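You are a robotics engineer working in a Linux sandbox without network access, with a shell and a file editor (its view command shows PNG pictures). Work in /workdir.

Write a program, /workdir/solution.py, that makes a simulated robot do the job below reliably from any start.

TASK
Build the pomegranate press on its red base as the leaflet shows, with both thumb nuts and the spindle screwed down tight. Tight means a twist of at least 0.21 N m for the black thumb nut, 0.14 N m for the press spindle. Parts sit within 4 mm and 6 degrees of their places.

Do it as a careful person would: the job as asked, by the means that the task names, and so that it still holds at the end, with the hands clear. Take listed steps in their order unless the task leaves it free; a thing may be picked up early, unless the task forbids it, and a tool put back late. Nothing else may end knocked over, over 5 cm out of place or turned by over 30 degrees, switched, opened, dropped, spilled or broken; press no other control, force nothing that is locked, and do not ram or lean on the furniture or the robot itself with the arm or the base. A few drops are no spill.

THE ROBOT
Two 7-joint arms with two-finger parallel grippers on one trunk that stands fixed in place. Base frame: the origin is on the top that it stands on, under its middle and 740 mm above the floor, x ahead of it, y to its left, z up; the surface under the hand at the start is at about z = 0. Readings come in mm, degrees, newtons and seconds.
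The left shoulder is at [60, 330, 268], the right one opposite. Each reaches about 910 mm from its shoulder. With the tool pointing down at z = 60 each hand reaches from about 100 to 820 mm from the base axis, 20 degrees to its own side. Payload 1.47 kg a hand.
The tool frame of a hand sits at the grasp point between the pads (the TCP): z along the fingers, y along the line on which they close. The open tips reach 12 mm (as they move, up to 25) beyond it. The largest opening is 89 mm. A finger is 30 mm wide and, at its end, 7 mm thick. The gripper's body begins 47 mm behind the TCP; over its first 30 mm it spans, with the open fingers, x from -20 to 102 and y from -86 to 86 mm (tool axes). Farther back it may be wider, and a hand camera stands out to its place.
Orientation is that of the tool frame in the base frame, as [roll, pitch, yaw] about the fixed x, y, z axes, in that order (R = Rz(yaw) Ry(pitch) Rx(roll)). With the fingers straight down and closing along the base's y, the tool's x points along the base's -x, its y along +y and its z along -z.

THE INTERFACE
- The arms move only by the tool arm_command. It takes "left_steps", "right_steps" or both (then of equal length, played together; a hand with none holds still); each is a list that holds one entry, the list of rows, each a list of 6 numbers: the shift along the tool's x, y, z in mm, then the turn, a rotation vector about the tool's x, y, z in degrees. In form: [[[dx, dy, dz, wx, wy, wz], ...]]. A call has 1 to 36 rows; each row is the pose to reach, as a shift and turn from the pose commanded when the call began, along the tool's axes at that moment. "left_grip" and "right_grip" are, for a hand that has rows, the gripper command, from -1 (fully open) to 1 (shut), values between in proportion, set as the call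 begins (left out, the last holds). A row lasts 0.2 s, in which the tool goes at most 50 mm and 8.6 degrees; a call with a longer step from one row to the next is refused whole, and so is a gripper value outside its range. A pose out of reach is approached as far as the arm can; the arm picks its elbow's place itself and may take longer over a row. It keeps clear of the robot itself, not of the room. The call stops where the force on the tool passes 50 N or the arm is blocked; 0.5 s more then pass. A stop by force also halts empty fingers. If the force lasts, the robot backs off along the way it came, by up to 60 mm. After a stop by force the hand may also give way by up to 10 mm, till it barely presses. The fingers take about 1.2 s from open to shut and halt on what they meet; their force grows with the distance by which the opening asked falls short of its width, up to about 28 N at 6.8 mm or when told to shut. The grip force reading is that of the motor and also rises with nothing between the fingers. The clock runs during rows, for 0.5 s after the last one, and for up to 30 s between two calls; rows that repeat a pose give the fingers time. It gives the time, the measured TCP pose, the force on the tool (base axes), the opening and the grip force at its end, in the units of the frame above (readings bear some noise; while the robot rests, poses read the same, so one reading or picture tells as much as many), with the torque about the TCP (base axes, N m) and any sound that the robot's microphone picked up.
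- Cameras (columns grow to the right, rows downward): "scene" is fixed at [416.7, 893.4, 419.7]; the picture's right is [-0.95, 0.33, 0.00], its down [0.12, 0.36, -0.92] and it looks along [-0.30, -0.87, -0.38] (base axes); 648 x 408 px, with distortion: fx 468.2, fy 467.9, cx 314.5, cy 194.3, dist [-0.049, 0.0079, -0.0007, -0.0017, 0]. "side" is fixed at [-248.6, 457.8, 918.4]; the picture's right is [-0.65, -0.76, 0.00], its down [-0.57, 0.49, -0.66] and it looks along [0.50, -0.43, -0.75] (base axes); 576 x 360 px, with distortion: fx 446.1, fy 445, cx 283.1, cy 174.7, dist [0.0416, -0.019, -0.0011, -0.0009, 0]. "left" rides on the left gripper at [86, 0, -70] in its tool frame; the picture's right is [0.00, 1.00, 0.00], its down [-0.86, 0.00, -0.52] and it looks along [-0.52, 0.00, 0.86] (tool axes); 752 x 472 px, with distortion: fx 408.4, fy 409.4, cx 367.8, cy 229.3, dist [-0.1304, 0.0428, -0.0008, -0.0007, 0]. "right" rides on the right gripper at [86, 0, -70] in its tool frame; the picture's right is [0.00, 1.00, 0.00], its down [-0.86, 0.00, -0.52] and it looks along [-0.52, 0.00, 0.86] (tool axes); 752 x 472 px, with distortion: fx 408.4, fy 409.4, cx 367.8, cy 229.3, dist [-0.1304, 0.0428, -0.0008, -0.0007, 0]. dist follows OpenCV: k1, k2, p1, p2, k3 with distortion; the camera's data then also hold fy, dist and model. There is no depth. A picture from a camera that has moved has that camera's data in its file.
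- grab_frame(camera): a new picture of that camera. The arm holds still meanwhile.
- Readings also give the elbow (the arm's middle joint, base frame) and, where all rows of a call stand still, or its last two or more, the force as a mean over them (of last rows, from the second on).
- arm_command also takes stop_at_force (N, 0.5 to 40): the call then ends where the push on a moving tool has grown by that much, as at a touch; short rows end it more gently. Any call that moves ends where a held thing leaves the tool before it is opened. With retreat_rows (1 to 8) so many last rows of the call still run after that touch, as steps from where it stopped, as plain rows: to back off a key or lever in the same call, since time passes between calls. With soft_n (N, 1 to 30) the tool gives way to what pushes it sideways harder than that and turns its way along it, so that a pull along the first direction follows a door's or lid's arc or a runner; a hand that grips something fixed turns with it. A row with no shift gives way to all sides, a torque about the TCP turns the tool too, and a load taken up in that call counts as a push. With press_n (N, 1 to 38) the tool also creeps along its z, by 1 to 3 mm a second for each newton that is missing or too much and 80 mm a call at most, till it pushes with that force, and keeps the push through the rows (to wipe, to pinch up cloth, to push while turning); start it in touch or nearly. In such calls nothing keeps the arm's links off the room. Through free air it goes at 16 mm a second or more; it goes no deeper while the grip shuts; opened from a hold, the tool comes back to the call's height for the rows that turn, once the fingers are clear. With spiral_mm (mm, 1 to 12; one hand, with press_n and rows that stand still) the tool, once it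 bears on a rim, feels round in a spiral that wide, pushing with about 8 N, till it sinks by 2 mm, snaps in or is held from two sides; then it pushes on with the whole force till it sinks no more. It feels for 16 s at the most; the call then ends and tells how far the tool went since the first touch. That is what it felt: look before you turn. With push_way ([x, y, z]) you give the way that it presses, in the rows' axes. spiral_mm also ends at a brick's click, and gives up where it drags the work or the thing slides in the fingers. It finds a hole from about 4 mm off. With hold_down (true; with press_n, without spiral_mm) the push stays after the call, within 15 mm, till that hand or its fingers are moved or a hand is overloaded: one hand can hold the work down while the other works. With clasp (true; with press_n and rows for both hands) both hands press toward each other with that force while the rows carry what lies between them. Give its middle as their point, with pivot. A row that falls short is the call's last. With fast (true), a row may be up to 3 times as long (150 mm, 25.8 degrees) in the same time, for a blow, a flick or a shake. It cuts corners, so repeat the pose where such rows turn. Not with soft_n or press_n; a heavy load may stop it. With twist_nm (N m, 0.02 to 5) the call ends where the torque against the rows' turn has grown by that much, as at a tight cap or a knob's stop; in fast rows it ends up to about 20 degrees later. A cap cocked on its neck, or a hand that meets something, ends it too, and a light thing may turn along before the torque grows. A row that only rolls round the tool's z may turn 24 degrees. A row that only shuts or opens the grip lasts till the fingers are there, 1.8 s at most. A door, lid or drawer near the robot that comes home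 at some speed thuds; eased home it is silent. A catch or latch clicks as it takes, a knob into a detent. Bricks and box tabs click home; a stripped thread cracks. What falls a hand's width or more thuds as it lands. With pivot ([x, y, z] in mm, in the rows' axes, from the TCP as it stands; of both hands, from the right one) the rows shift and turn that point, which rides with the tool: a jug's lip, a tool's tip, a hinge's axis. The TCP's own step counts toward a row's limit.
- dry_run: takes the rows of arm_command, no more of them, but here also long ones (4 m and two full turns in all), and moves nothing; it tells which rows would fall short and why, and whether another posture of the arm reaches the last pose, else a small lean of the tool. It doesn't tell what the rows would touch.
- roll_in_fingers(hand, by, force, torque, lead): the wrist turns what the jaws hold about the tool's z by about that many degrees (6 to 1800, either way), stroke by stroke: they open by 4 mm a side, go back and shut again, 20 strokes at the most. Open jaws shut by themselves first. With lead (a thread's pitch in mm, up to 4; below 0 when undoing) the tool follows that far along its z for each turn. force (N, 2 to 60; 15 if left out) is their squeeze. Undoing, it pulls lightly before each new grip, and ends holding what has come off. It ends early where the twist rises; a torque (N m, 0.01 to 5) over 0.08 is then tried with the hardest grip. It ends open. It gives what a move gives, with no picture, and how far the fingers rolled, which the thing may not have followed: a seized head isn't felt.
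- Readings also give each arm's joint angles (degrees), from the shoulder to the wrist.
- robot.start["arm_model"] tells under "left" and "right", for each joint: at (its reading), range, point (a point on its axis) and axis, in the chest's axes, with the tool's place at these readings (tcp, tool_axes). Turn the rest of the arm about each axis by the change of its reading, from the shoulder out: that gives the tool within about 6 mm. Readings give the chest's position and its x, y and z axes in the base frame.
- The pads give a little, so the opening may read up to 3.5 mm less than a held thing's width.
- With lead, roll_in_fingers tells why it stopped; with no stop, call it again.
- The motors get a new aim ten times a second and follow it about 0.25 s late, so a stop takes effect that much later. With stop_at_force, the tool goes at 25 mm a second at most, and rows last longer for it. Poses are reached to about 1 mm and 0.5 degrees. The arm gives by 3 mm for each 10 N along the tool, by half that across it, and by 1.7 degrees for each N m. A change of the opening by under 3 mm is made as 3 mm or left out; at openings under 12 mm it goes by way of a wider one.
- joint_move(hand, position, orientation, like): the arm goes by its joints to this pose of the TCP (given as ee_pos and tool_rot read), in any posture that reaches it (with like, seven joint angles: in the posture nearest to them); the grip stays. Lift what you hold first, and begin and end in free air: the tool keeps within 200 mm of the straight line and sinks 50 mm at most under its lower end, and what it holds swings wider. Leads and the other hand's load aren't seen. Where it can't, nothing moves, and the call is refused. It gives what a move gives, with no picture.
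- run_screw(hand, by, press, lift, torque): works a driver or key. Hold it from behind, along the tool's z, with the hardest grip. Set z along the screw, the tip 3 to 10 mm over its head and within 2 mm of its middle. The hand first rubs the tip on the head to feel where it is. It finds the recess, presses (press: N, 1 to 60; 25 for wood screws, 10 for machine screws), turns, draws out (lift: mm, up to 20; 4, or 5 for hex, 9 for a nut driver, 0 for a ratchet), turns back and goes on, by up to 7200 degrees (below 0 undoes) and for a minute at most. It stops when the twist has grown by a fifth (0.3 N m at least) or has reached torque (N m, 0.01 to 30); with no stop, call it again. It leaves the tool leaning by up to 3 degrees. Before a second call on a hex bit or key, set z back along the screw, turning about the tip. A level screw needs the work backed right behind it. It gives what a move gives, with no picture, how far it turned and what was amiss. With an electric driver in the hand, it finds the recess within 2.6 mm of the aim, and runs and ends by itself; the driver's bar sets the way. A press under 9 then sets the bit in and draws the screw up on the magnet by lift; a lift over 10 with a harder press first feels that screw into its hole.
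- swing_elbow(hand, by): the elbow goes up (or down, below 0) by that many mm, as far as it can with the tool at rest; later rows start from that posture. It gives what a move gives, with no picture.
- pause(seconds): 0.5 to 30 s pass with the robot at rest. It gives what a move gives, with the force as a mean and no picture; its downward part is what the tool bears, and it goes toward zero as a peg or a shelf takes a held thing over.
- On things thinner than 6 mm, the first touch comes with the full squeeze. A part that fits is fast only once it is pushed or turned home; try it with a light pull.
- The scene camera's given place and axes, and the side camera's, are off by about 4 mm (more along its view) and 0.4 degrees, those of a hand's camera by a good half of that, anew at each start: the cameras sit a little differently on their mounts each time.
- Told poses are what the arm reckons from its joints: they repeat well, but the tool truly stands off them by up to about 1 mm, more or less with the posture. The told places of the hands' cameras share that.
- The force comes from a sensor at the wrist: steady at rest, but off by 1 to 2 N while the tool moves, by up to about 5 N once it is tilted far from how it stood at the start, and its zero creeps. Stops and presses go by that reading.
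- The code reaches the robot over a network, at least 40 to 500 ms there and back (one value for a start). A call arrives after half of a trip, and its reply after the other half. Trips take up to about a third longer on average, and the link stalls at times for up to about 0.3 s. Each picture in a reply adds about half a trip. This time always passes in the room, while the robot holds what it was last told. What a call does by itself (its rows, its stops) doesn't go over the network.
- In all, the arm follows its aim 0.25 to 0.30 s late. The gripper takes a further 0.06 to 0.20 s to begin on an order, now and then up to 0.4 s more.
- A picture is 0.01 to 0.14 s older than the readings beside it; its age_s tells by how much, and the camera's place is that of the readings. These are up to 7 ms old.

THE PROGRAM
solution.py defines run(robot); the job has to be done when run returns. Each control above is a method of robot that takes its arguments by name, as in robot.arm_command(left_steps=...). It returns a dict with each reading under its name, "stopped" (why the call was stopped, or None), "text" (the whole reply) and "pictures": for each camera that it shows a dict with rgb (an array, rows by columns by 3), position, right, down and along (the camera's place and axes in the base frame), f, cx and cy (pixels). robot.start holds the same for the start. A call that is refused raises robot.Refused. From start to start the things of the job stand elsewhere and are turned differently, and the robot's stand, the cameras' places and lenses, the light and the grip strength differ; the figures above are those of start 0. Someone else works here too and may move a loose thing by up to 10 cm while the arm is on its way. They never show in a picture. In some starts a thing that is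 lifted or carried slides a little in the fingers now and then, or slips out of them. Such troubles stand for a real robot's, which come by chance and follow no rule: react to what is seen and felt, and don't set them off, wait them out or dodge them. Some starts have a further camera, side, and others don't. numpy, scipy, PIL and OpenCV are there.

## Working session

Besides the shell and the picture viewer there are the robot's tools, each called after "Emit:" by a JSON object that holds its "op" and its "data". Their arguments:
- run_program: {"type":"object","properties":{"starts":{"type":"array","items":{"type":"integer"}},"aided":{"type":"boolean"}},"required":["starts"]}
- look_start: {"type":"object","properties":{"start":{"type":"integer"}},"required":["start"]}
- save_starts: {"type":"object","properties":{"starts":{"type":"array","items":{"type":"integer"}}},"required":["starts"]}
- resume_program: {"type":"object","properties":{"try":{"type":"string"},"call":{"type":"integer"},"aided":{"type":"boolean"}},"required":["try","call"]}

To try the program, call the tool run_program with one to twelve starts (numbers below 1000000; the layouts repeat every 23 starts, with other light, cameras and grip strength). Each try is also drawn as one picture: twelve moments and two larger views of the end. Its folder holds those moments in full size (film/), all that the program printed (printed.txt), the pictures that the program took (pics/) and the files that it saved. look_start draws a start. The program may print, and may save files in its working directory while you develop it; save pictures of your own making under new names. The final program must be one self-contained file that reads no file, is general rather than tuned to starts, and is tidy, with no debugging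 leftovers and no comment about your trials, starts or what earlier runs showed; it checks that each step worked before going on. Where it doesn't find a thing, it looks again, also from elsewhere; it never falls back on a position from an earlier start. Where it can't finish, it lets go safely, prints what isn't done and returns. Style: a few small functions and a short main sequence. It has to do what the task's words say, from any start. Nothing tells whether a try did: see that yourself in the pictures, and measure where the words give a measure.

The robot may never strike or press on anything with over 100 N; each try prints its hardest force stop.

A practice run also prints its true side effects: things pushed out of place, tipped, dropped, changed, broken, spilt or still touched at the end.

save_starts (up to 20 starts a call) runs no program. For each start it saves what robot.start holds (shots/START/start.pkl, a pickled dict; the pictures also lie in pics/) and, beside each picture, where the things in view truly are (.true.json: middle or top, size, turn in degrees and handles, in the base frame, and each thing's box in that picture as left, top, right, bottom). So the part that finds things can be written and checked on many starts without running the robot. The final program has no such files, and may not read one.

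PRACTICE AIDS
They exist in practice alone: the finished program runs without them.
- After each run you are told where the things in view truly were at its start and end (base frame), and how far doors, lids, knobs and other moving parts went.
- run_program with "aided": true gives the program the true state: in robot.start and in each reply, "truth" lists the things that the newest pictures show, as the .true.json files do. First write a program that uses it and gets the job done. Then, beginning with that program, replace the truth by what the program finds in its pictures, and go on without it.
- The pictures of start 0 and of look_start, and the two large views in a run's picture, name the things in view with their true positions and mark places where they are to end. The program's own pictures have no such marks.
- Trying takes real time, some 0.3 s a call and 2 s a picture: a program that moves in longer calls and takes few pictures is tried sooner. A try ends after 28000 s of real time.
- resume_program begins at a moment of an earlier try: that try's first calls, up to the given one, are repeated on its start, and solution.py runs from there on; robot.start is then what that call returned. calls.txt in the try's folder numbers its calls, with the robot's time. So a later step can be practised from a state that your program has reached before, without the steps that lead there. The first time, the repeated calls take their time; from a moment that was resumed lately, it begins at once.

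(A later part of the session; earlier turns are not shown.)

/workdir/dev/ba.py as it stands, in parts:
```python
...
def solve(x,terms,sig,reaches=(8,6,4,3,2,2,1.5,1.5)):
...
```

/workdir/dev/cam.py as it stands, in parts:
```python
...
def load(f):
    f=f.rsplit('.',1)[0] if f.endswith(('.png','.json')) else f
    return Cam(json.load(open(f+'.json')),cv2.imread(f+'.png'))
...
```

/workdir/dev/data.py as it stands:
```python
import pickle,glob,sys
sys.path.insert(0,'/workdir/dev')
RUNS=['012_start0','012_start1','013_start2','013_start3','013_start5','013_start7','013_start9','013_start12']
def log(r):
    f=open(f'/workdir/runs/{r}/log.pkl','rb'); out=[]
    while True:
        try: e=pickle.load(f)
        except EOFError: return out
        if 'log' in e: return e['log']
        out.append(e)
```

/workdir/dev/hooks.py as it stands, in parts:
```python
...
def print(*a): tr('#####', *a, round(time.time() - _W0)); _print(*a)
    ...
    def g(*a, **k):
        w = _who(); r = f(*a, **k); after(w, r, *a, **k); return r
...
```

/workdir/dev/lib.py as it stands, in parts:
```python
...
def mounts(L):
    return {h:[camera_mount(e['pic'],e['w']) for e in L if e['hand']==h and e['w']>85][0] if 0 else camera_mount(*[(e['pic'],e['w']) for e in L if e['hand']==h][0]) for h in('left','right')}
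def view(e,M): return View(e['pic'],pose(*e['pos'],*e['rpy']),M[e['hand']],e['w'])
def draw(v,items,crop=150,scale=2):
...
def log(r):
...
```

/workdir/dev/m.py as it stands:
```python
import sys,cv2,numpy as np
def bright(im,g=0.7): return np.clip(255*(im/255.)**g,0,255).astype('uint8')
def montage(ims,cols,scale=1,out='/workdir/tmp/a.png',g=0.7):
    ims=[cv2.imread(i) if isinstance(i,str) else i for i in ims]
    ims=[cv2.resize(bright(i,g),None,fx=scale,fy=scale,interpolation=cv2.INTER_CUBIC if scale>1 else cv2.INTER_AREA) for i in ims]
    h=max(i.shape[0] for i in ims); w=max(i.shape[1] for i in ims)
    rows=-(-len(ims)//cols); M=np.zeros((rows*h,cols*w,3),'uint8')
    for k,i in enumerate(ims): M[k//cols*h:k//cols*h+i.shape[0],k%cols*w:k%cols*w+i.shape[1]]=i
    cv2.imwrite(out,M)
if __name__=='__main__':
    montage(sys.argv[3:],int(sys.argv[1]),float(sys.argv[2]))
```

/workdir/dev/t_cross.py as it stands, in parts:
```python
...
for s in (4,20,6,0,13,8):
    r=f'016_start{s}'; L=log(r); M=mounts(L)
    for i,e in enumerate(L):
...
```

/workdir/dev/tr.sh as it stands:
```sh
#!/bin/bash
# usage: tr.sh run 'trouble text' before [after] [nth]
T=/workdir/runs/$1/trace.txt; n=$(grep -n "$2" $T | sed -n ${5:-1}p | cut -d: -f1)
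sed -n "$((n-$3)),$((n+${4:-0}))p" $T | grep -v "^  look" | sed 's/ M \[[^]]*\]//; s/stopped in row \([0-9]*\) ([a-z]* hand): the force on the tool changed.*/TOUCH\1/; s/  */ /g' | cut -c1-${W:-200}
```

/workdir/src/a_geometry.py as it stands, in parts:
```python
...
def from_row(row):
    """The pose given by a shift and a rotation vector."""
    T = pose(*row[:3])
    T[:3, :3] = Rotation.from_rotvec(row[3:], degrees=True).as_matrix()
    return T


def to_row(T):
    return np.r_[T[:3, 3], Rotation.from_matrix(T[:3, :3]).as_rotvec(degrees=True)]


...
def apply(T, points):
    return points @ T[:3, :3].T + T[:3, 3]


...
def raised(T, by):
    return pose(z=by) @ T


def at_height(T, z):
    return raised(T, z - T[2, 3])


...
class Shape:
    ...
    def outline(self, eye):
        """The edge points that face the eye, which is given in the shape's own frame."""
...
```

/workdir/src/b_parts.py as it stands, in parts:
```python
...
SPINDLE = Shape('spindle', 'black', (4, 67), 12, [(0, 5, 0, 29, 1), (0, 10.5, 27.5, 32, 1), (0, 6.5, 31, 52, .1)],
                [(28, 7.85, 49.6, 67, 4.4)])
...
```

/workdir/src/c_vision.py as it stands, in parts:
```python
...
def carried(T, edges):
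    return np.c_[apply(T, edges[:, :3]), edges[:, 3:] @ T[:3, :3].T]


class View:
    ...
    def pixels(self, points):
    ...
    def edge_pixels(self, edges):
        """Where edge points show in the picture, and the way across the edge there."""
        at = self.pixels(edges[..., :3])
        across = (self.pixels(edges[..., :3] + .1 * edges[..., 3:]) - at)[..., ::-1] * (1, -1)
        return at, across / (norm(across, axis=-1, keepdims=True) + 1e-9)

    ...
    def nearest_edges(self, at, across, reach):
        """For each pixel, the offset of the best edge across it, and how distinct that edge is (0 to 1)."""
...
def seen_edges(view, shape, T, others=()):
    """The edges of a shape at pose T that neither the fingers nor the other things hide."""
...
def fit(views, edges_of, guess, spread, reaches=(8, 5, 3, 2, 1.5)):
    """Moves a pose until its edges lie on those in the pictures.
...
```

View /workdir/tmp/a.png

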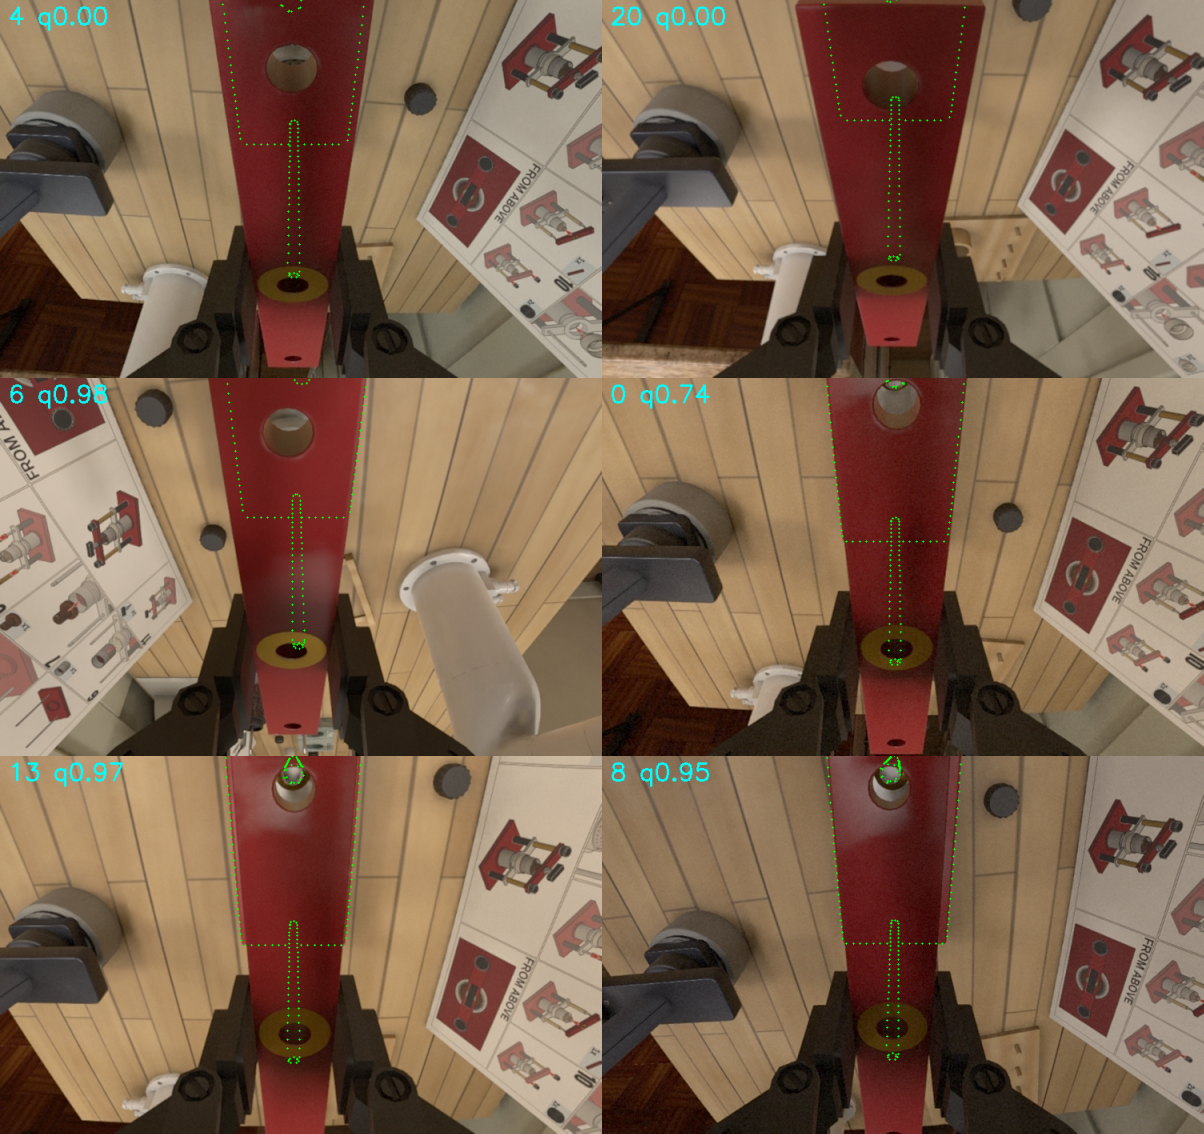

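```bash
cd /workdir; for s in 0 4 6 8 10 11 13 15 17 18 20 22; do echo "-- $s"; grep -E "fit carry<run (rod|crossbar)|^== " runs/016_start$s/trace.txt | awk '/^==/{n=$2" "$3" "$4" "$5; next} {sub(/.*q=/,"q="); sub(/yaw [-0-9.]* tilt [0-9.]* /,""); sub(/\] \[[^]]*\] *(true.*)?$/,"]"); print "   ",n,$0}' | sed 's/  */ /g' | head -8; done 2>&1 | cut -c1-110
```

```text
-- 0
 black spacer right grasp q=0.69 [234.2 170.6 -0. ] moved [-1.2 0.4 0. ]
 black spacer right grasp q=0.68 [236.7 14.8 -0. ] moved [-1.6 0.5 0. ]
 brass spacer right grasp q=0.78 [235.2 170.7 -0. ] moved [-0. 0.6 0. ]
 brass spacer right grasp q=0.74 [237.3 15. -0. ] moved [-1.5 1. 0. ]
 thumb nut left grasp q=0.69 [235.4 169.9 -0. ] moved [-2.6 -0.7 0. ]
 thumb nut left grasp q=0.57 [237.9 14.1 -0. ] moved [-3.6 -0.8 0. ]
 spindle right grasp yaw q=0.78 [236.8 91.7 172. ] moved [-0.6 0.2 -0. ]
 spindle right grasp yaw q=0.79 [236.8 91.7 172. ] moved [ 1.2 0.7 -0. ]
-- 4
 black spacer right grasp q=0.70 [234.3 188. -0. ] moved [-0.6 0.5 0. ]
 black spacer right grasp q=0.71 [245.8 32.4 -0. ] moved [-1.6 0.2 0. ]
 brass spacer right grasp q=0.78 [235.6 188. -0. ] moved [0.6 0.5 0. ]
 brass spacer right grasp q=0.74 [246.5 32.5 -0. ] moved [-0.8 0.5 0. ]
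-- 6
 black spacer right grasp q=0.67 [259.2 167.6 -0. ] moved [-1.1 1.3 0. ]
 black spacer right grasp q=0.71 [249.7 11.8 -0. ] moved [-0.8 1. 0. ]
 brass spacer right grasp q=0.78 [260.2 167.1 -0. ] moved [0.1 0.4 0. ]
 brass spacer right grasp q=0.75 [250.4 11.6 -0. ] moved [-0.6 1.2 0. ]
-- 8
 black spacer right grasp q=0.54 [248.7 172. -0. ] moved [-0.6 0.3 0. ]
 black spacer right grasp q=0.62 [231.1 17.4 -0. ] moved [-0.5 0.9 0. ]
 brass spacer right grasp q=0.76 [249.4 171.5 -0. ] moved [ 0.3 -0.2 0. ]
 brass spacer right grasp q=0.75 [231.6 16.8 -0. ] moved [0. 0.1 0. ]
 thumb nut left grasp q=0.63 [249.3 170.7 -0. ] moved [-1.1 -0.5 0. ]
 thumb nut left grasp q=0.18 [252.2 170.7 -0. ] moved [ 1.4 -0.2 0. ]
 thumb nut left grasp q=0.11 [250.5 171.6 -0. ] moved [-0.1 0.4 -0. ]
 thumb nut left grasp q=0.13 [252.1 171.3 -0. ] moved [-0.6 0.5 -0. ]
-- 10
 black spacer right grasp q=0.59 [374.1 208.8 -0. ] moved [-0.6 1.2 0. ]
 black spacer right grasp q=0.69 [373.9 52. -0. ] moved [-1.6 0.4 0. ]
 brass spacer right grasp q=0.72 [374.6 208.1 -0. ] moved [-0.3 0.7 0. ]
 brass spacer right grasp q=0.65 [374.9 52.4 -0. ] moved [-0.8 0.6 0. ]
 thumb nut left grasp q=0.58 [374.9 207.2 -0. ] moved [-1. -1.1 0. ]
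 thumb nut left grasp q=0.26 [379.7 54. -0. ] moved [ 0.7 1.6 -0. ]
 thumb nut right grasp q=0.52 [375.8 51.5 -0. ] moved [-0.1 -0.4 0. ]
-- 11
 black spacer right grasp q=0.66 [264.5 189.7 -0. ] moved [-0.5 0.8 0. ]
 black spacer right grasp q=0.72 [267.7 33.8 -0. ] moved [-0.5 0.8 0. ]
 brass spacer right grasp q=0.70 [265.3 189.5 -0. ] moved [0.3 0.2 0. ]
 brass spacer right grasp q=0.70 [268.6 33.8 -0. ] moved [0. 0.6 0. ]
 thumb nut left grasp q=0.65 [265.3 189. -0. ] moved [-0.7 -0.1 0. ]
 thumb nut left grasp q=0.66 [268.2 33. -0. ] moved [-1. -0.2 0. ]
 spindle right grasp yaw q=0.81 [266.7 110.5 172. ] moved [-0.2 0.3 -0. ]
 spindle right grasp yaw q=0.79 [266.8 110.6 172. ] moved [-0.6 0.5 -0. ]
-- 13
 black spacer right grasp q=0.68 [253.5 164.4 -0. ] moved [-1.9 0.6 0. ]
 black spacer right grasp q=0.69 [251.2 8.6 -0. ] moved [-1.5 1. 0. ]
 brass spacer right grasp q=0.80 [254.7 164.7 -0. ] moved [-0.4 1. 0. ]
 brass spacer right grasp q=0.74 [252.2 8.7 -0. ] moved [-0.7 0.9 0. ]
 thumb nut left grasp q=0.42 [255.2 165.7 -0. ] moved [-3. 1.6 -0. ]
 thumb nut left grasp q=0.23 [256.8 11.1 -0. ] moved [-0.2 2.8 -0. ]
 thumb nut right grasp q=0.57 [253.5 8.2 -0. ] moved [-0.4 0.7 -0. ]
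 spindle right grasp yaw q=0.80 [254.2 86.2 172. ] moved [ 0.8 1.1 -0. ]
-- 15
 black spacer right grasp q=0.67 [239.9 192.4 -0. ] moved [-1.6 0.4 0. ]
 black spacer right grasp q=0.71 [265. 38.5 -0. ] moved [-1.7 0.7 0. ]
 brass spacer right grasp q=0.75 [240.8 192.5 -0. ] moved [-0.7 0.7 0. ]
 brass spacer right grasp q=0.68 [265.6 38.4 -0. ] moved [-1. 0.6 0. ]
-- 17
 black spacer left grasp q=0.63 [261.6 212. -0. ] moved [-1.4 0.4 0. ]
 black spacer left grasp q=0.66 [233.5 58.4 -0. ] moved [-1. 0.4 0. ]
 brass spacer right grasp q=0.77 [262.5 211.8 -0. ] moved [-0.3 0.8 0. ]
 brass spacer right grasp q=0.76 [234.3 58.4 -0. ] moved [-0.1 0.6 0. ]
 thumb nut left grasp q=0.58 [262.8 210.9 -0. ] moved [-3.1 -0.7 0. ]
 thumb nut left grasp q=0.24 [238.6 60. -0. ] moved [ 0.7 2.1 -0. ]
 thumb nut right grasp q=0.64 [234.9 57.8 -0. ] moved [-0. 0.5 0. ]
 spindle right grasp yaw q=0.79 [248.7 133.8 172. ] moved [ 0.1 0.9 -0. ]
-- 18
 black spacer right grasp q=0.57 [272.6 207.3 -0. ] moved [-1.7 0.9 0. ]
 black spacer right grasp q=0.71 [264. 52. -0.] moved [-1.5 1.3 0. ]
 brass spacer right grasp q=0.71 [274.1 206.7 -0. ] moved [-0.6 0.1 0. ]
 brass spacer right grasp q=0.65 [264.9 51.7 -0. ] moved [-0.7 1.2 0. ]
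-- 20
 black spacer right grasp q=0.62 [232.9 191.4 -0. ] moved [-0.4 0.4 0. ]
 black spacer right grasp q=0.70 [230.5 35.2 -0. ] moved [-0.5 0.1 0. ]
 brass spacer right grasp q=0.72 [233.3 190.8 -0. ] moved [0.5 0. 0. ]
 brass spacer right grasp q=0.73 [231. 34.9 -0. ] moved [-0.2 0. 0. ]
-- 22
 black spacer right grasp q=0.67 [228.4 218.2 0. ] moved [-2. 1.1 0. ]
 black spacer right grasp q=0.73 [237. 62.2 0. ] moved [-2.1 0.8 0. ]
```

```bash
cd /workdir; cat > dev/t_sp.py <<'E'
from lib import *
ims=[]
for s in (0,11,17):
    r=f'016_start{s}'; L=log(r); M=mounts(L); k=0
    for i,e in enumerate(L):
        if e['fits'] and e['fits'][0][0]=='spindle' and e['tag'].startswith(('take','measure<lift','measure<align')):
            v=view(e,M); T=e['fits'][0][1]; k+=1
            if k in(1,3,4):
                im=draw(v,[carried(T,seen_edges(v,SPINDLE,T))] if s!=11 else [carried(T,seen_edges(v,SPINDLE,T))[:2]],crop=190,scale=2); cv2.putText(im,f'{s} {e["tag"]} q{e["fits"][0][3]:.2f}',(10,30),0,1,(255,255,0),2); ims.append(im)
    del L
montage(ims,3,.6,g=.5)
E
python3 dev/t_sp.py;  dev/tr.sh 016_start11 'spindle: it does not go' 75 | head -48
```

```text
 fit measure<seat spindle q=0.62 [264.7 110.1 173.7] yaw 100.8 tilt 1.8 moved [-2. -0.6 -0.2] [ 2.1 0.1 -0.1] true-> [ 2.3 0.6 -2.2] tilt 4 yaw 101.0
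 seat<insert t=1190.7 r [267.2 111.2 245.6] 11.4 w 56.1 F [-0.2, -0.4, -0.4] [49, 2, 16, 112, -2, 65, -124] 
 insert<run t=1192.3 r [267.9 110.5 269.3] 11.3 w 56.1 F [-0.4, -0.8, -0.5] [49, 1, 17, 109, -2, 69, -125] 
 align<insert t=1193.2 r [267.9 110.6 269. ] 11.3 w 56.1 F [-0.5, -0.8, -0.6] [49, 1, 17, 109, -2, 69, -125] 
 fit measure<align spindle q=0.69 [266.7 110.1 196.3] yaw 101.3 tilt 0.6 moved [ 0.5 -0.1 -0.4] [-0. 0.1 -0.1] true-> [ 2.1 0.7 -2.8] tilt 2 yaw 101.0
 enter<insert t=1196.6 r [267.4 110.8 251.5] 11.3 w 56.1 F [-0.4, -0.6, -0.7] [49, 1, 17, 112, -3, 65, -124] 
 lower<seat t=1198.0 r [266.8 111. 244. ] 11.3 w 56.1 F [-0.6, -0.8, 1.0] [49, 2, 17, 113, -3, 64, -124] TOUCH1
 lower seat<insert to 163.8 level 171.2 False
 seat<insert t=1198.9 r [268.1 110.4 245.9] 11.3 w 56.1 F [-0.4, -0.3, -0.3] [49, 2, 17, 113, -3, 64, -124] 
 fit measure<seat spindle q=0.61 [265.4 110. 174.2] yaw 100.9 tilt 0.3 moved [-1.8 -0.4 1.3] [ 0. 0.1 -0.4] true-> [ 3.7 0.9 -3.7] tilt 3 yaw 101.0
 seat<insert t=1202.0 r [268.1 111.5 245.6] 11.4 w 56.1 F [-1.6, -0.3, -0.3] [49, 2, 17, 112, -3, 64, -124] 
 lower<seat t=1203.1 r [268.2 111.3 243.9] 11.4 w 56.1 F [-3.1, -0.7, 1.3] [49, 2, 17, 112, -2, 64, -125] TOUCH1
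 lower seat<insert to 163.8 level 172.4 False
 seat<insert t=1204.0 r [269.8 111. 245.5] 11.3 w 56.1 F [-0.9, 0.2, -0.4] [49, 2, 17, 112, -3, 64, -125] 
 fit measure<seat spindle q=0.60 [265.3 109.9 173.4] yaw 102.0 tilt 2.1 moved [-1.5 -0.7 -0.8] [2. 0.2 1. ] true-> [ 2.6 0.7 -1.9] tilt 4 yaw 102.0
 seat<insert t=1206.8 r [267.8 111.2 245.8] 10.9 w 56.1 F [-0.2, -0.2, -0.4] [49, 1, 17, 114, -4, 63, -123] 
 lower<seat t=1207.9 r [267.6 111.1 243.6] 10.9 w 56.1 F [-0.4, -0.7, 0.7] [49, 1, 17, 114, -4, 62, -123] TOUCH1
 lower seat<insert to 163.8 level 171.2 False
 seat<insert t=1208.8 r [268.8 111. 245.7] 10.8 w 56.1 F [-0.7, -0.3, -0.7] [49, 1, 17, 114, -4, 63, -123] 
 fit measure<seat spindle q=0.66 [265.6 110.5 173.9] yaw 101.5 tilt 0.3 moved [-1. -0.2 0.6] [ 0. 0.1 -0.1] true-> [ 3.3 0.4 -3.4] tilt 4 yaw 101.0
 seat<insert t=1211.6 r [269.2 110.9 245.5] 10.9 w 56.1 F [-1.0, -0.4, -0.5] [49, 1, 17, 114, -4, 63, -123] 
 insert<run t=1213.1 r [269.3 110.5 268.5] 10.4 w 56.1 F [-0.2, -0.4, -1.0] [49, 0, 17, 112, -4, 66, -123] 
 align<insert t=1214.0 r [269.2 110.4 268.5] 10.5 w 56.1 F [-0.1, -0.5, -1.1] [49, 0, 17, 112, -4, 66, -123] 
 fit measure<align spindle q=0.68 [267. 110.1 196.6] yaw 100.4 tilt 0.3 moved [ 0.2 -0.3 -0.1] [ 0. 0.3 -0.6] true-> [ 3.1 0.9 -3.1] tilt 3 yaw 101.0
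 align<insert t=1217.1 r [269.4 111.7 268.3] 11.4 w 56.1 F [-0.3, -0.5, -0.5] [49, 0, 17, 111, -3, 66, -124] 
 fit measure<align spindle q=0.73 [266.8 111.5 196.4] yaw 101.4 tilt 0.2 moved [ 0.2 -0. -0.1] [0. 0.1 0. ] true-> [ 2.1 0.5 -2.9] tilt 4 yaw 102.0
 enter<insert t=1220.7 r [269.3 110.4 251.4] 11.4 w 56.1 F [-0.6, -0.7, -0.8] [49, 0, 17, 114, -3, 63, -124] 
 lower<seat t=1222.0 r [268.1 110.6 244. ] 11.5 w 56.1 F [-2.5, -0.6, 1.0] [48, 0, 17, 115, -3, 62, -124] TOUCH1
 lower seat<insert to 163.8 level 172.0 False
 seat<insert t=1222.9 r [269.6 110.2 245.7] 11.4 w 56.1 F [-0.5, -0.4, -1.1] [48, 0, 17, 114, -3, 62, -124] 
 fit measure<seat spindle q=0.60 [265.5 110. 174.4] yaw 100.7 tilt 0.2 moved [-1.1 -0.2 0.5] [ 0. 0.1 -0.7] true-> [ 3.4 0.9 -3.9] tilt 4 yaw 101.0
 seat<insert t=1225.7 r [269.5 111.2 245.7] 12.0 w 56.1 F [-2.4, -0.6, -0.5] [49, 0, 18, 114, -4, 62, -124] 
 lower<seat t=1226.8 r [268.9 111.2 243.9] 12.1 w 56.1 F [-3.3, -0.6, 0.9] [48, 0, 18, 115, -4, 62, -124] TOUCH1
 lower seat<insert to 163.8 level 172.4 False
 seat<insert t=1227.7 r [270.4 110.5 245.7] 12.0 w 56.1 F [-1.0, -0.1, -0.7] [48, 0, 17, 114, -4, 62, -124] 
 fit measure<seat spindle q=0.65 [265.3 109.6 173.5] yaw 102.0 tilt 2.0 moved [-1.4 -0.6 -0.8] [2. 0.3 0.7] true-> [ 2.6 0.9 -2. ] tilt 4 yaw 102.0
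 seat<insert t=1230.7 r [268.5 110.8 246.7] 11.2 w 56.1 F [-1.0, -0.2, -0.9] [49, -1, 18, 116, -5, 60, -122] 
 lower<seat t=1231.8 r [268.2 110.5 243.5] 11.1 w 56.1 F [-1.2, -0.3, 0.2] [49, -1, 18, 116, -5, 60, -122] TOUCH1
 lower seat<insert to 163.8 level 171.1 False
 seat<insert t=1232.7 r [269.4 110. 245.3] 11.1 w 56.1 F [-0.8, -0.4, -0.9] [49, -1, 18, 116, -5, 60, -122] 
 fit measure<seat spindle q=0.64 [266.3 110.1 173.1] yaw 100.8 tilt 0.2 moved [-0.6 -0.1 0.2] [ 0. 0.1 -0.4] true-> [ 2.9 0.8 -2.6] tilt 3 yaw 101.0
 seat<insert t=1235.8 r [269. 110.2 245.1] 11.6 w 56.1 F [-0.6, -0.4, -1.0] [49, -1, 18, 116, -5, 60, -123] 
 insert<run t=1237.4 r [269.5 110.5 269.2] 11.6 w 56.1 F [-0.8, -0.5, -1.1] [48, -2, 18, 113, -5, 64, -123] 
 align<insert t=1238.3 r [269.5 110.6 269. ] 11.6 w 56.1 F [-0.7, -0.5, -1.1] [48, -2, 18, 113, -5, 64, -123] 
 fit measure<align spindle q=0.75 [266.5 110.4 196.9] yaw 101.3 tilt 0.1 moved [-0.2 -0.1 0.1] [ 0. -0. 0.] true-> [ 2.5 0.6 -2.4] tilt 3 yaw 102.0
 enter<insert t=1241.9 r [269.7 110.9 251.5] 11.7 w 56.1 F [-0.1, -0.4, -0.9] [48, -1, 18, 116, -5, 61, -123] 
 lower<seat t=1243.2 r [268.8 110.8 243.8] 11.7 w 56.1 F [-2.9, -0.7, 0.3] [48, -1, 18, 116, -5, 60, -123] TOUCH1
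 lower seat<insert to 163.8 level 171.7 False
```

View /workdir/tmp/a.png

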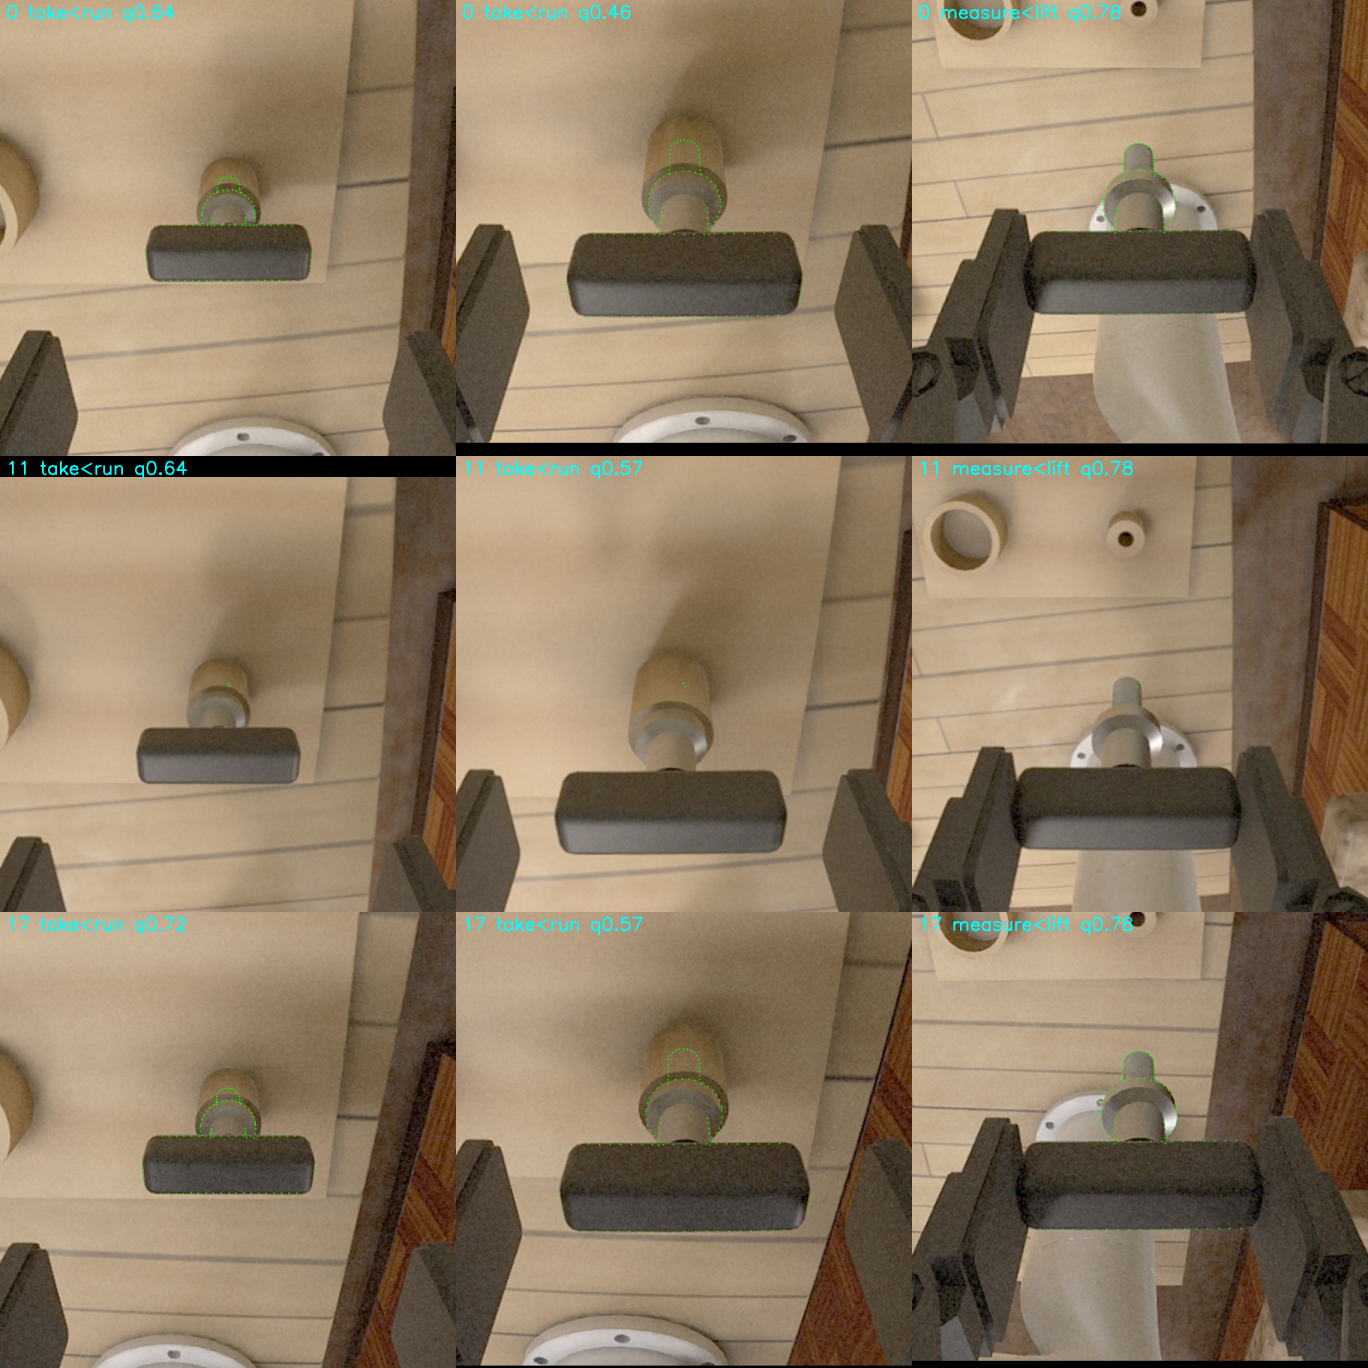

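```bash
cd /workdir; cat > dev/t_sp2.py <<'E'
from lib import *
import pickle
D=[]
for s in (0,11,13,17):
    r=f'016_start{s}'; L=log(r); M=mounts(L)
    for i,e in enumerate(L):
        if e['fits'] and e['fits'][0][0]=='spindle' and e['tag'].startswith(('take','measure')):
            t=[t for t in e['truth'] or [] if 'spindle' in t['name']]
            D.append(dict(s=s,i=i,tag=e['tag'],e={k:e[k] for k in('pic','hand','pos','rpy','w')},M=M,t=t[0] if t else None,fit=e['fits'][0]))
    del L
keep=[d for d in D if d['t'] and (d['t']['tilt']==0 or 'seat' not in d['tag'])]
print(len(D),len(keep)); pickle.dump(keep,open('/workdir/tmp/sp.pkl','wb'))
ims=[]
for d in keep:
    if d['tag'].startswith('measure<carry') and len(ims)<4 and d['s'] not in [x[0] for x in ims]:
        v=view(d['e'],d['M']); T=d['fit'][1]; ims.append((d['s'],draw(v,[carried(T,seen_edges(v,SPINDLE,T))[::40]],crop=90,scale=4)))
        print(d['t'])
montage([x[1] for x in ims],2,.9,g=.5)
E
python3 dev/t_sp2.py
```

```text
351 164
{'name': 'press spindle', 'centre': [241.0, 93.0, 263.0], 'size': [56.0, 21.0, 67.0], 'yaw': 111.0, 'tilt': 1, 'foot_top_z': [229.0, 297.0]}
{'name': 'press spindle', 'centre': [269.0, 111.0, 264.0], 'size': [56.0, 21.0, 67.0], 'yaw': 101.0, 'tilt': 1, 'foot_top_z': [230.0, 297.0]}
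{'name': 'press spindle', 'centre': [256.0, 85.0, 262.0], 'size': [56.0, 21.0, 67.0], 'yaw': 109.0, 'tilt': 1, 'foot_top_z': [229.0, 296.0]}
{'name': 'press spindle', 'centre': [252.0, 134.0, 260.0], 'size': [56.0, 21.0, 67.0], 'yaw': 110.0, 'tilt': 0, 'foot_top_z': [227.0, 294.0]}
```

View /workdir/tmp/a.png

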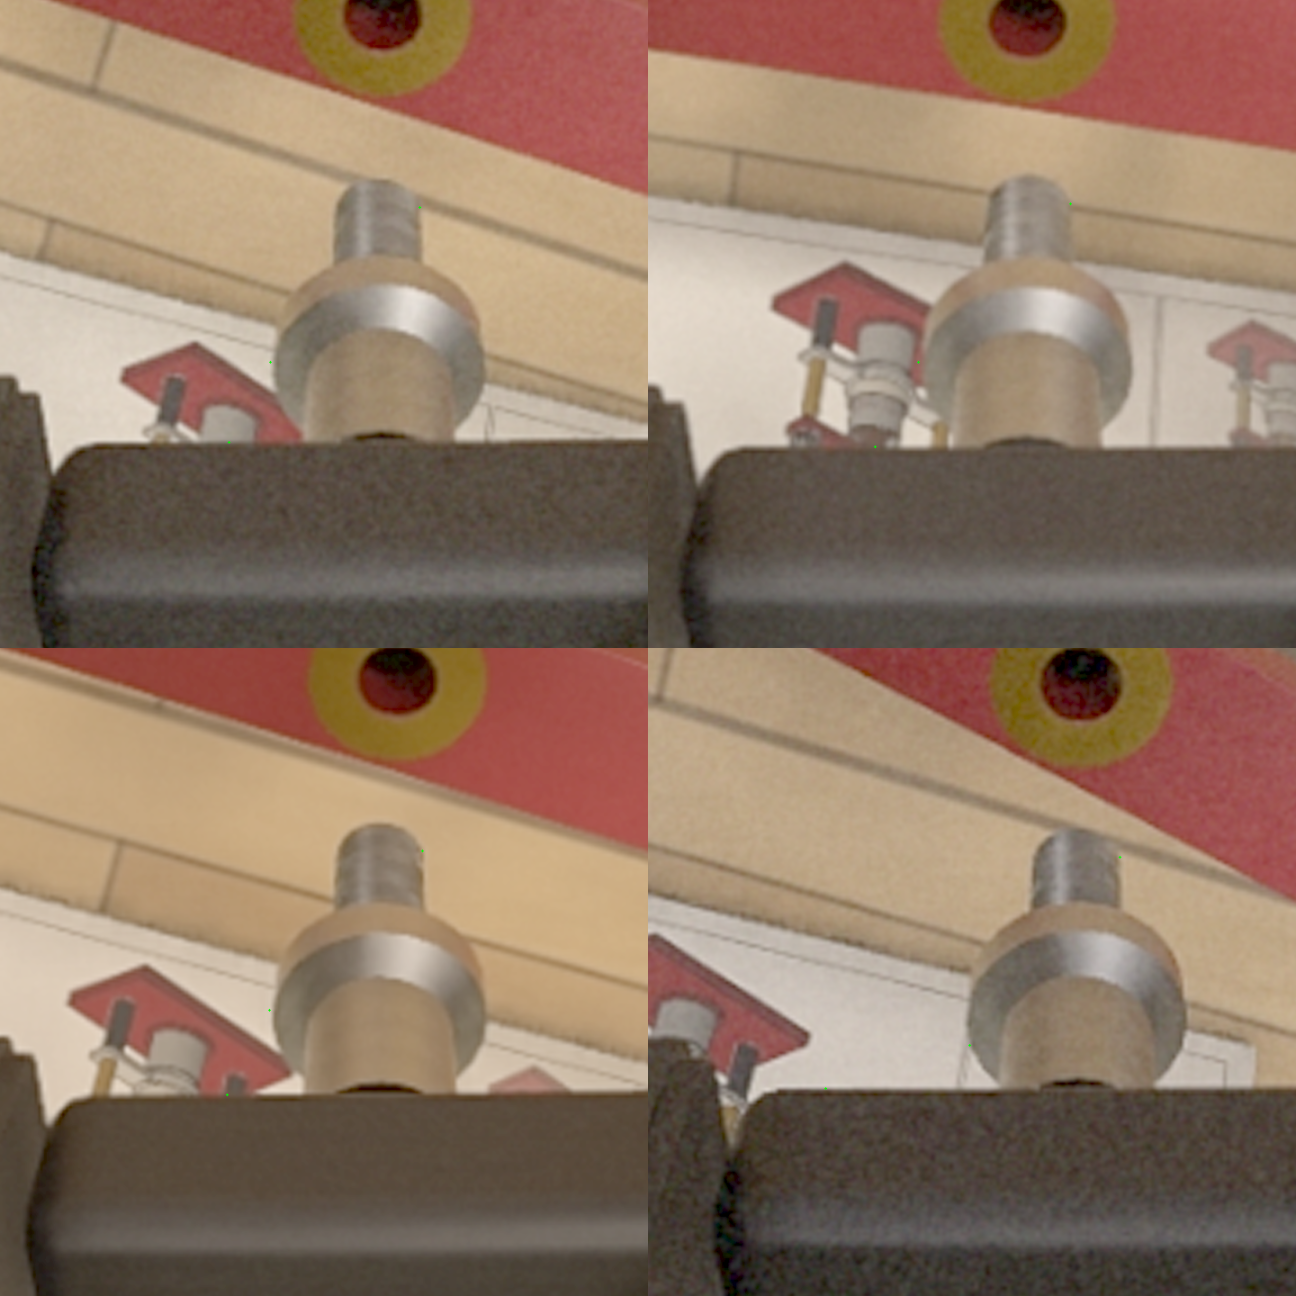

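```bash
cd /workdir; cat > dev/t_sp3.py <<'E'
from lib import *
from scipy.spatial import cKDTree
D=pickle.load(open('/workdir/tmp/sp.pkl','rb'))
# groups: three approach views + the view after lifting (moved back rigidly with the hand)
G=[]
for k,d in enumerate(D):
    if d['tag'].startswith('measure<lift') and all(x['tag'].startswith('take') and x['s']==d['s'] for x in D[k-3:k]):
        vs=[view(x['e'],x['M']) for x in D[k-3:k]]; v=view(d['e'],d['M'])
        T=at_height(D[k-1]['fit'][1],12); held=inv(v.hand)@d['fit'][2]
        gripz=D[k-1]['fit'][1][2,3]-12   # the hand gripped this much higher than planned
        T2=raised(v.hand@held,-gripz)
        print(d['s'],'stand fit z',D[k-1]['fit'][1][2,3].round(1),D[k-1]['t']['foot_top_z'],'lift guess',T2[:3,3],d['t']['centre'],d['t']['foot_top_z'],d['t']['tilt'],'fit',d['fit'][1][:3,3])
        if d['t']['tilt']==0: G+=[(vs,T,True),([v],T2,False)]
def make(rs,z0,ro,rc,c0,c1,rn,n0,a,b,h0,h1,r):
    return Shape('','',0,0,[(0,rs,z0,29,ro),(0,rc,c0,c1,0),(0,rn,n0,52,0)],[(a,b,h0,h1,r)])
p0=dict(rs=5,z0=0,ro=.8,rc=10.3,c0=27,c1=31.5,rn=6.5,n0=34,a=28,b=7.85,h0=49.6,h1=67,r=4.4); sig=np.array([.3,1,1,.5,1,1.5,.3,2,.5,.5,1.5,1,1])
K=list(p0); p=np.array([p0[k] for k in K],float); sp=np.array((2,2,.3,.2,.2,3))
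def edges(v,S,T,stand):
    E=seen_edges(v,S,T); return E[E[:,2]>26] if stand else E
for reach in(6,4,3,2,2,1.5,1.5):
    S=make(*p); A=np.diag(1/np.square(sig)); b=A@(np.array(list(p0.values()))-p); Q=[]; R_=[]
    for vs,Gs,stand in G:
        T,q=fit(vs,lambda v,T:edges(v,S,T,stand),Gs,sp,(reach+2,reach,reach)); Q.append(q); rows=[]; R_.append(to_row(inv(Gs)@T))
        for v in vs:
            E=edges(v,S,T,stand); at,ac=v.edge_pixels(carried(T,E)); off,w=v.nearest_edges(at,ac,reach)
            J=[((v.pixels(apply(T@from_row(d/1000),E[:,:3]))-at)*ac).sum(1)*1000 for d in np.eye(6)]
            for d in np.eye(len(K)):
                E2=make(*(p+d*.002)).outline(apply(inv(T),v.eye)); dd,k=cKDTree(E2[:,:3]).query(E[:,:3])
                J.append(np.where(dd<.01,((v.pixels(apply(T,E2[k,:3]))-at)*ac).sum(1)*500,0))
            rows.append(np.column_stack([off,w/(1+(off*4/reach)**2),*J]))
        R=np.vstack(rows); off,w,J=R[:,0],R[:,1],R[:,2:]; H=J.T@(J*w[:,None]); g=J.T@(w*off)
        P=np.diag(1/sp**2); H[:6,:6]+=P; g[:6]-=P@to_row(inv(Gs)@T); X=H[6:,:6]@inv(H[:6,:6]); A+=H[6:,6:]-X@H[:6,6:]; b+=g[6:]-X@g[:6]
    p+=np.linalg.solve(A,b); print(dict(zip(K,p.round(2).tolist())),np.mean(Q[::2]).round(2),np.mean(Q[1::2]).round(2))
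print(np.array(R_)[1::2])
S=make(*p); ims=[draw(vs[-1],[carried(T,edges(vs[-1],S,T,st))],crop=110,scale=3) for vs,Gs,st in G[:2]+G[-2:] for T in [fit(vs,lambda v,T:edges(v,S,T,st),Gs,sp)[0]]]; montage(ims,2,g=.5)
E
python3 dev/t_sp3.py
```

```text
0 stand fit z 12.6 [12.0, 79.0] lift guess [ 287.38 -342.93  228.84] [286.0, -342.0, 263.0] [229.0, 296.0] 0 fit [ 286.34 -342.39  231.53]
0 stand fit z 12.6 [12.0, 79.0] lift guess [ 287.38 -342.93  229.44] [287.0, -343.0, 263.0] [229.0, 297.0] 0 fit [ 287.08 -342.76  231.98]
0 stand fit z 12.2 [12.0, 79.0] lift guess [ 286.07 -343.08  228.97] [286.0, -343.0, 263.0] [230.0, 297.0] 0 fit [ 285.87 -342.88  232.07]
0 stand fit z 12.6 [12.0, 79.0] lift guess [ 284.49 -343.07  229.32] [283.0, -342.0, 263.0] [229.0, 297.0] 0 fit [ 283.25 -342.6   231.92]
0 stand fit z 13.2 [12.0, 79.0] lift guess [ 284.45 -342.53  228.74] [282.0, -342.0, 262.0] [229.0, 296.0] 0 fit [ 282.43 -342.37  231.44]
11 stand fit z 13.5 [12.0, 79.0] lift guess [ 299.49 -348.93  228.26] [298.0, -349.0, 262.0] [228.0, 296.0] 0 fit [ 298.41 -349.    231.21]
11 stand fit z 13.9 [12.0, 79.0] lift guess [ 299.23 -348.74  227.67] [297.0, -348.0, 261.0] [227.0, 295.0] 0 fit [ 297.34 -348.36  230.09]
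11 stand fit z 13.2 [12.0, 79.0] lift guess [ 298.32 -348.26  228.65] [297.0, -348.0, 262.0] [229.0, 296.0] 0 fit [ 297.13 -348.06  231.7 ]
11 stand fit z 13.7 [12.0, 79.0] lift guess [ 299.   -347.64  227.57] [296.0, -348.0, 261.0] [228.0, 295.0] 0 fit [ 296.63 -347.91  230.43]
11 stand fit z 13.2 [12.0, 79.0] lift guess [ 297.33 -347.9   228.7 ] [295.0, -348.0, 262.0] [229.0, 296.0] 0 fit [ 296.35 -347.98  231.58]
13 stand fit z 12.8 [12.0, 79.0] lift guess [ 259.67 -340.03  228.86] [259.0, -340.0, 263.0] [229.0, 296.0] 0 fit [ 259.71 -339.8   231.66]
17 stand fit z 13.2 [12.0, 79.0] lift guess [ 287.5  -356.3   229.01] [286.0, -356.0, 263.0] [229.0, 296.0] 0 fit [ 286.11 -356.22  231.47]
17 stand fit z 13.2 [12.0, 79.0] lift guess [ 287.6  -355.53  227.97] [286.0, -356.0, 255.0] [222.0, 289.0] 0 fit [ 287.91 -355.6   228.39]
17 stand fit z 13.0 [12.0, 79.0] lift guess [ 286.69 -355.07  229.19] [286.0, -355.0, 262.0] [229.0, 296.0] 0 fit [ 286.24 -355.34  231.46]
17 stand fit z 12.8 [12.0, 79.0] lift guess [ 285.77 -355.81  229.18] [285.0, -356.0, 263.0] [229.0, 296.0] 0 fit [ 284.95 -355.95  231.56]
17 stand fit z 12.8 [12.0, 79.0] lift guess [ 283.99 -355.07  228.87] [283.0, -355.0, 262.0] [229.0, 296.0] 0 fit [ 283.4  -355.18  231.13]
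{'rs': 4.92, 'z0': 1.28, 'ro': 1.87, 'rc': 10.47, 'c0': 27.48, 'c1': 32.17, 'rn': 6.88, 'n0': 34.39, 'a': 27.6, 'b': 7.62, 'h0': 49.82, 'h1': 66.73, 'r': 2.86} 0.55 0.58
{'rs': 4.93, 'z0': 1.5, 'ro': 1.63, 'rc': 10.44, 'c0': 27.49, 'c1': 32.34, 'rn': 6.95, 'n0': 34.46, 'a': 27.65, 'b': 7.72, 'h0': 49.7, 'h1': 66.82, 'r': 3.16} 0.72 0.75
{'rs': 4.93, 'z0': 1.43, 'ro': 1.62, 'rc': 10.43, 'c0': 27.38, 'c1': 32.3, 'rn': 6.97, 'n0': 34.4, 'a': 27.68, 'b': 7.75, 'h0': 49.59, 'h1': 66.81, 'r': 3.28} 0.74 0.73
{'rs': 4.93, 'z0': 1.26, 'ro': 1.55, 'rc': 10.43, 'c0': 27.16, 'c1': 32.11, 'rn': 6.97, 'n0': 34.2, 'a': 27.73, 'b': 7.8, 'h0': 49.27, 'h1': 66.77, 'r': 3.58} 0.75 0.73
{'rs': 4.94, 'z0': 1.16, 'ro': 1.46, 'rc': 10.43, 'c0': 27.03, 'c1': 31.99, 'rn': 6.96, 'n0': 34.05, 'a': 27.77, 'b': 7.83, 'h0': 49.05, 'h1': 66.76, 'r': 3.77} 0.73 0.71
{'rs': 4.93, 'z0': 1.01, 'ro': 1.42, 'rc': 10.44, 'c0': 26.87, 'c1': 31.84, 'rn': 6.96, 'n0': 33.89, 'a': 27.8, 'b': 7.84, 'h0': 48.8, 'h1': 66.73, 'r': 3.96} 0.72 0.62
{'rs': 4.93, 'z0': 0.97, 'ro': 1.39, 'rc': 10.44, 'c0': 26.81, 'c1': 31.78, 'rn': 6.95, 'n0': 33.81, 'a': 27.82, 'b': 7.85, 'h0': 48.69, 'h1': 66.71, 'r': 4.04} 0.69 0.61
[[-0.3  -1.67 -0.08 -0.07  0.12  0.62]
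 [-0.09 -0.93 -0.12 -0.04  0.04  0.55]
 [-0.14 -0.99  0.29  0.12  0.07  0.39]
 [-0.27 -1.87 -0.04 -0.02  0.1   0.48]
 [-0.06 -0.29  0.02  0.02 -0.02  2.55]
 [ 0.15 -1.9  -0.19 -0.1  -0.06 -1.52]
 [-0.35  0.24 -0.02 -0.   -0.01  0.08]
 [-0.13 -1.31 -0.05 -0.04 -0.02 -0.39]
 [ 0.19 -0.53  0.01  0.02 -0.02 -0.57]
 [ 0.06 -1.76  0.08  0.03 -0.02 -0.3 ]
 [-0.17 -0.69  0.13  0.06  0.08  0.57]
 [-0.13 -0.89 -0.04 -0.02  0.   -0.09]
 [-0.06 -0.77 -0.02  0.   -0.01 -0.26]
 [ 0.18 -0.91 -0.17 -0.06 -0.09 -0.24]
 [ 0.09 -1.34 -0.06  0.02 -0.05 -0.09]
 [ 0.05 -1.03 -0.15 -0.03 -0.05 -0.21]]
```

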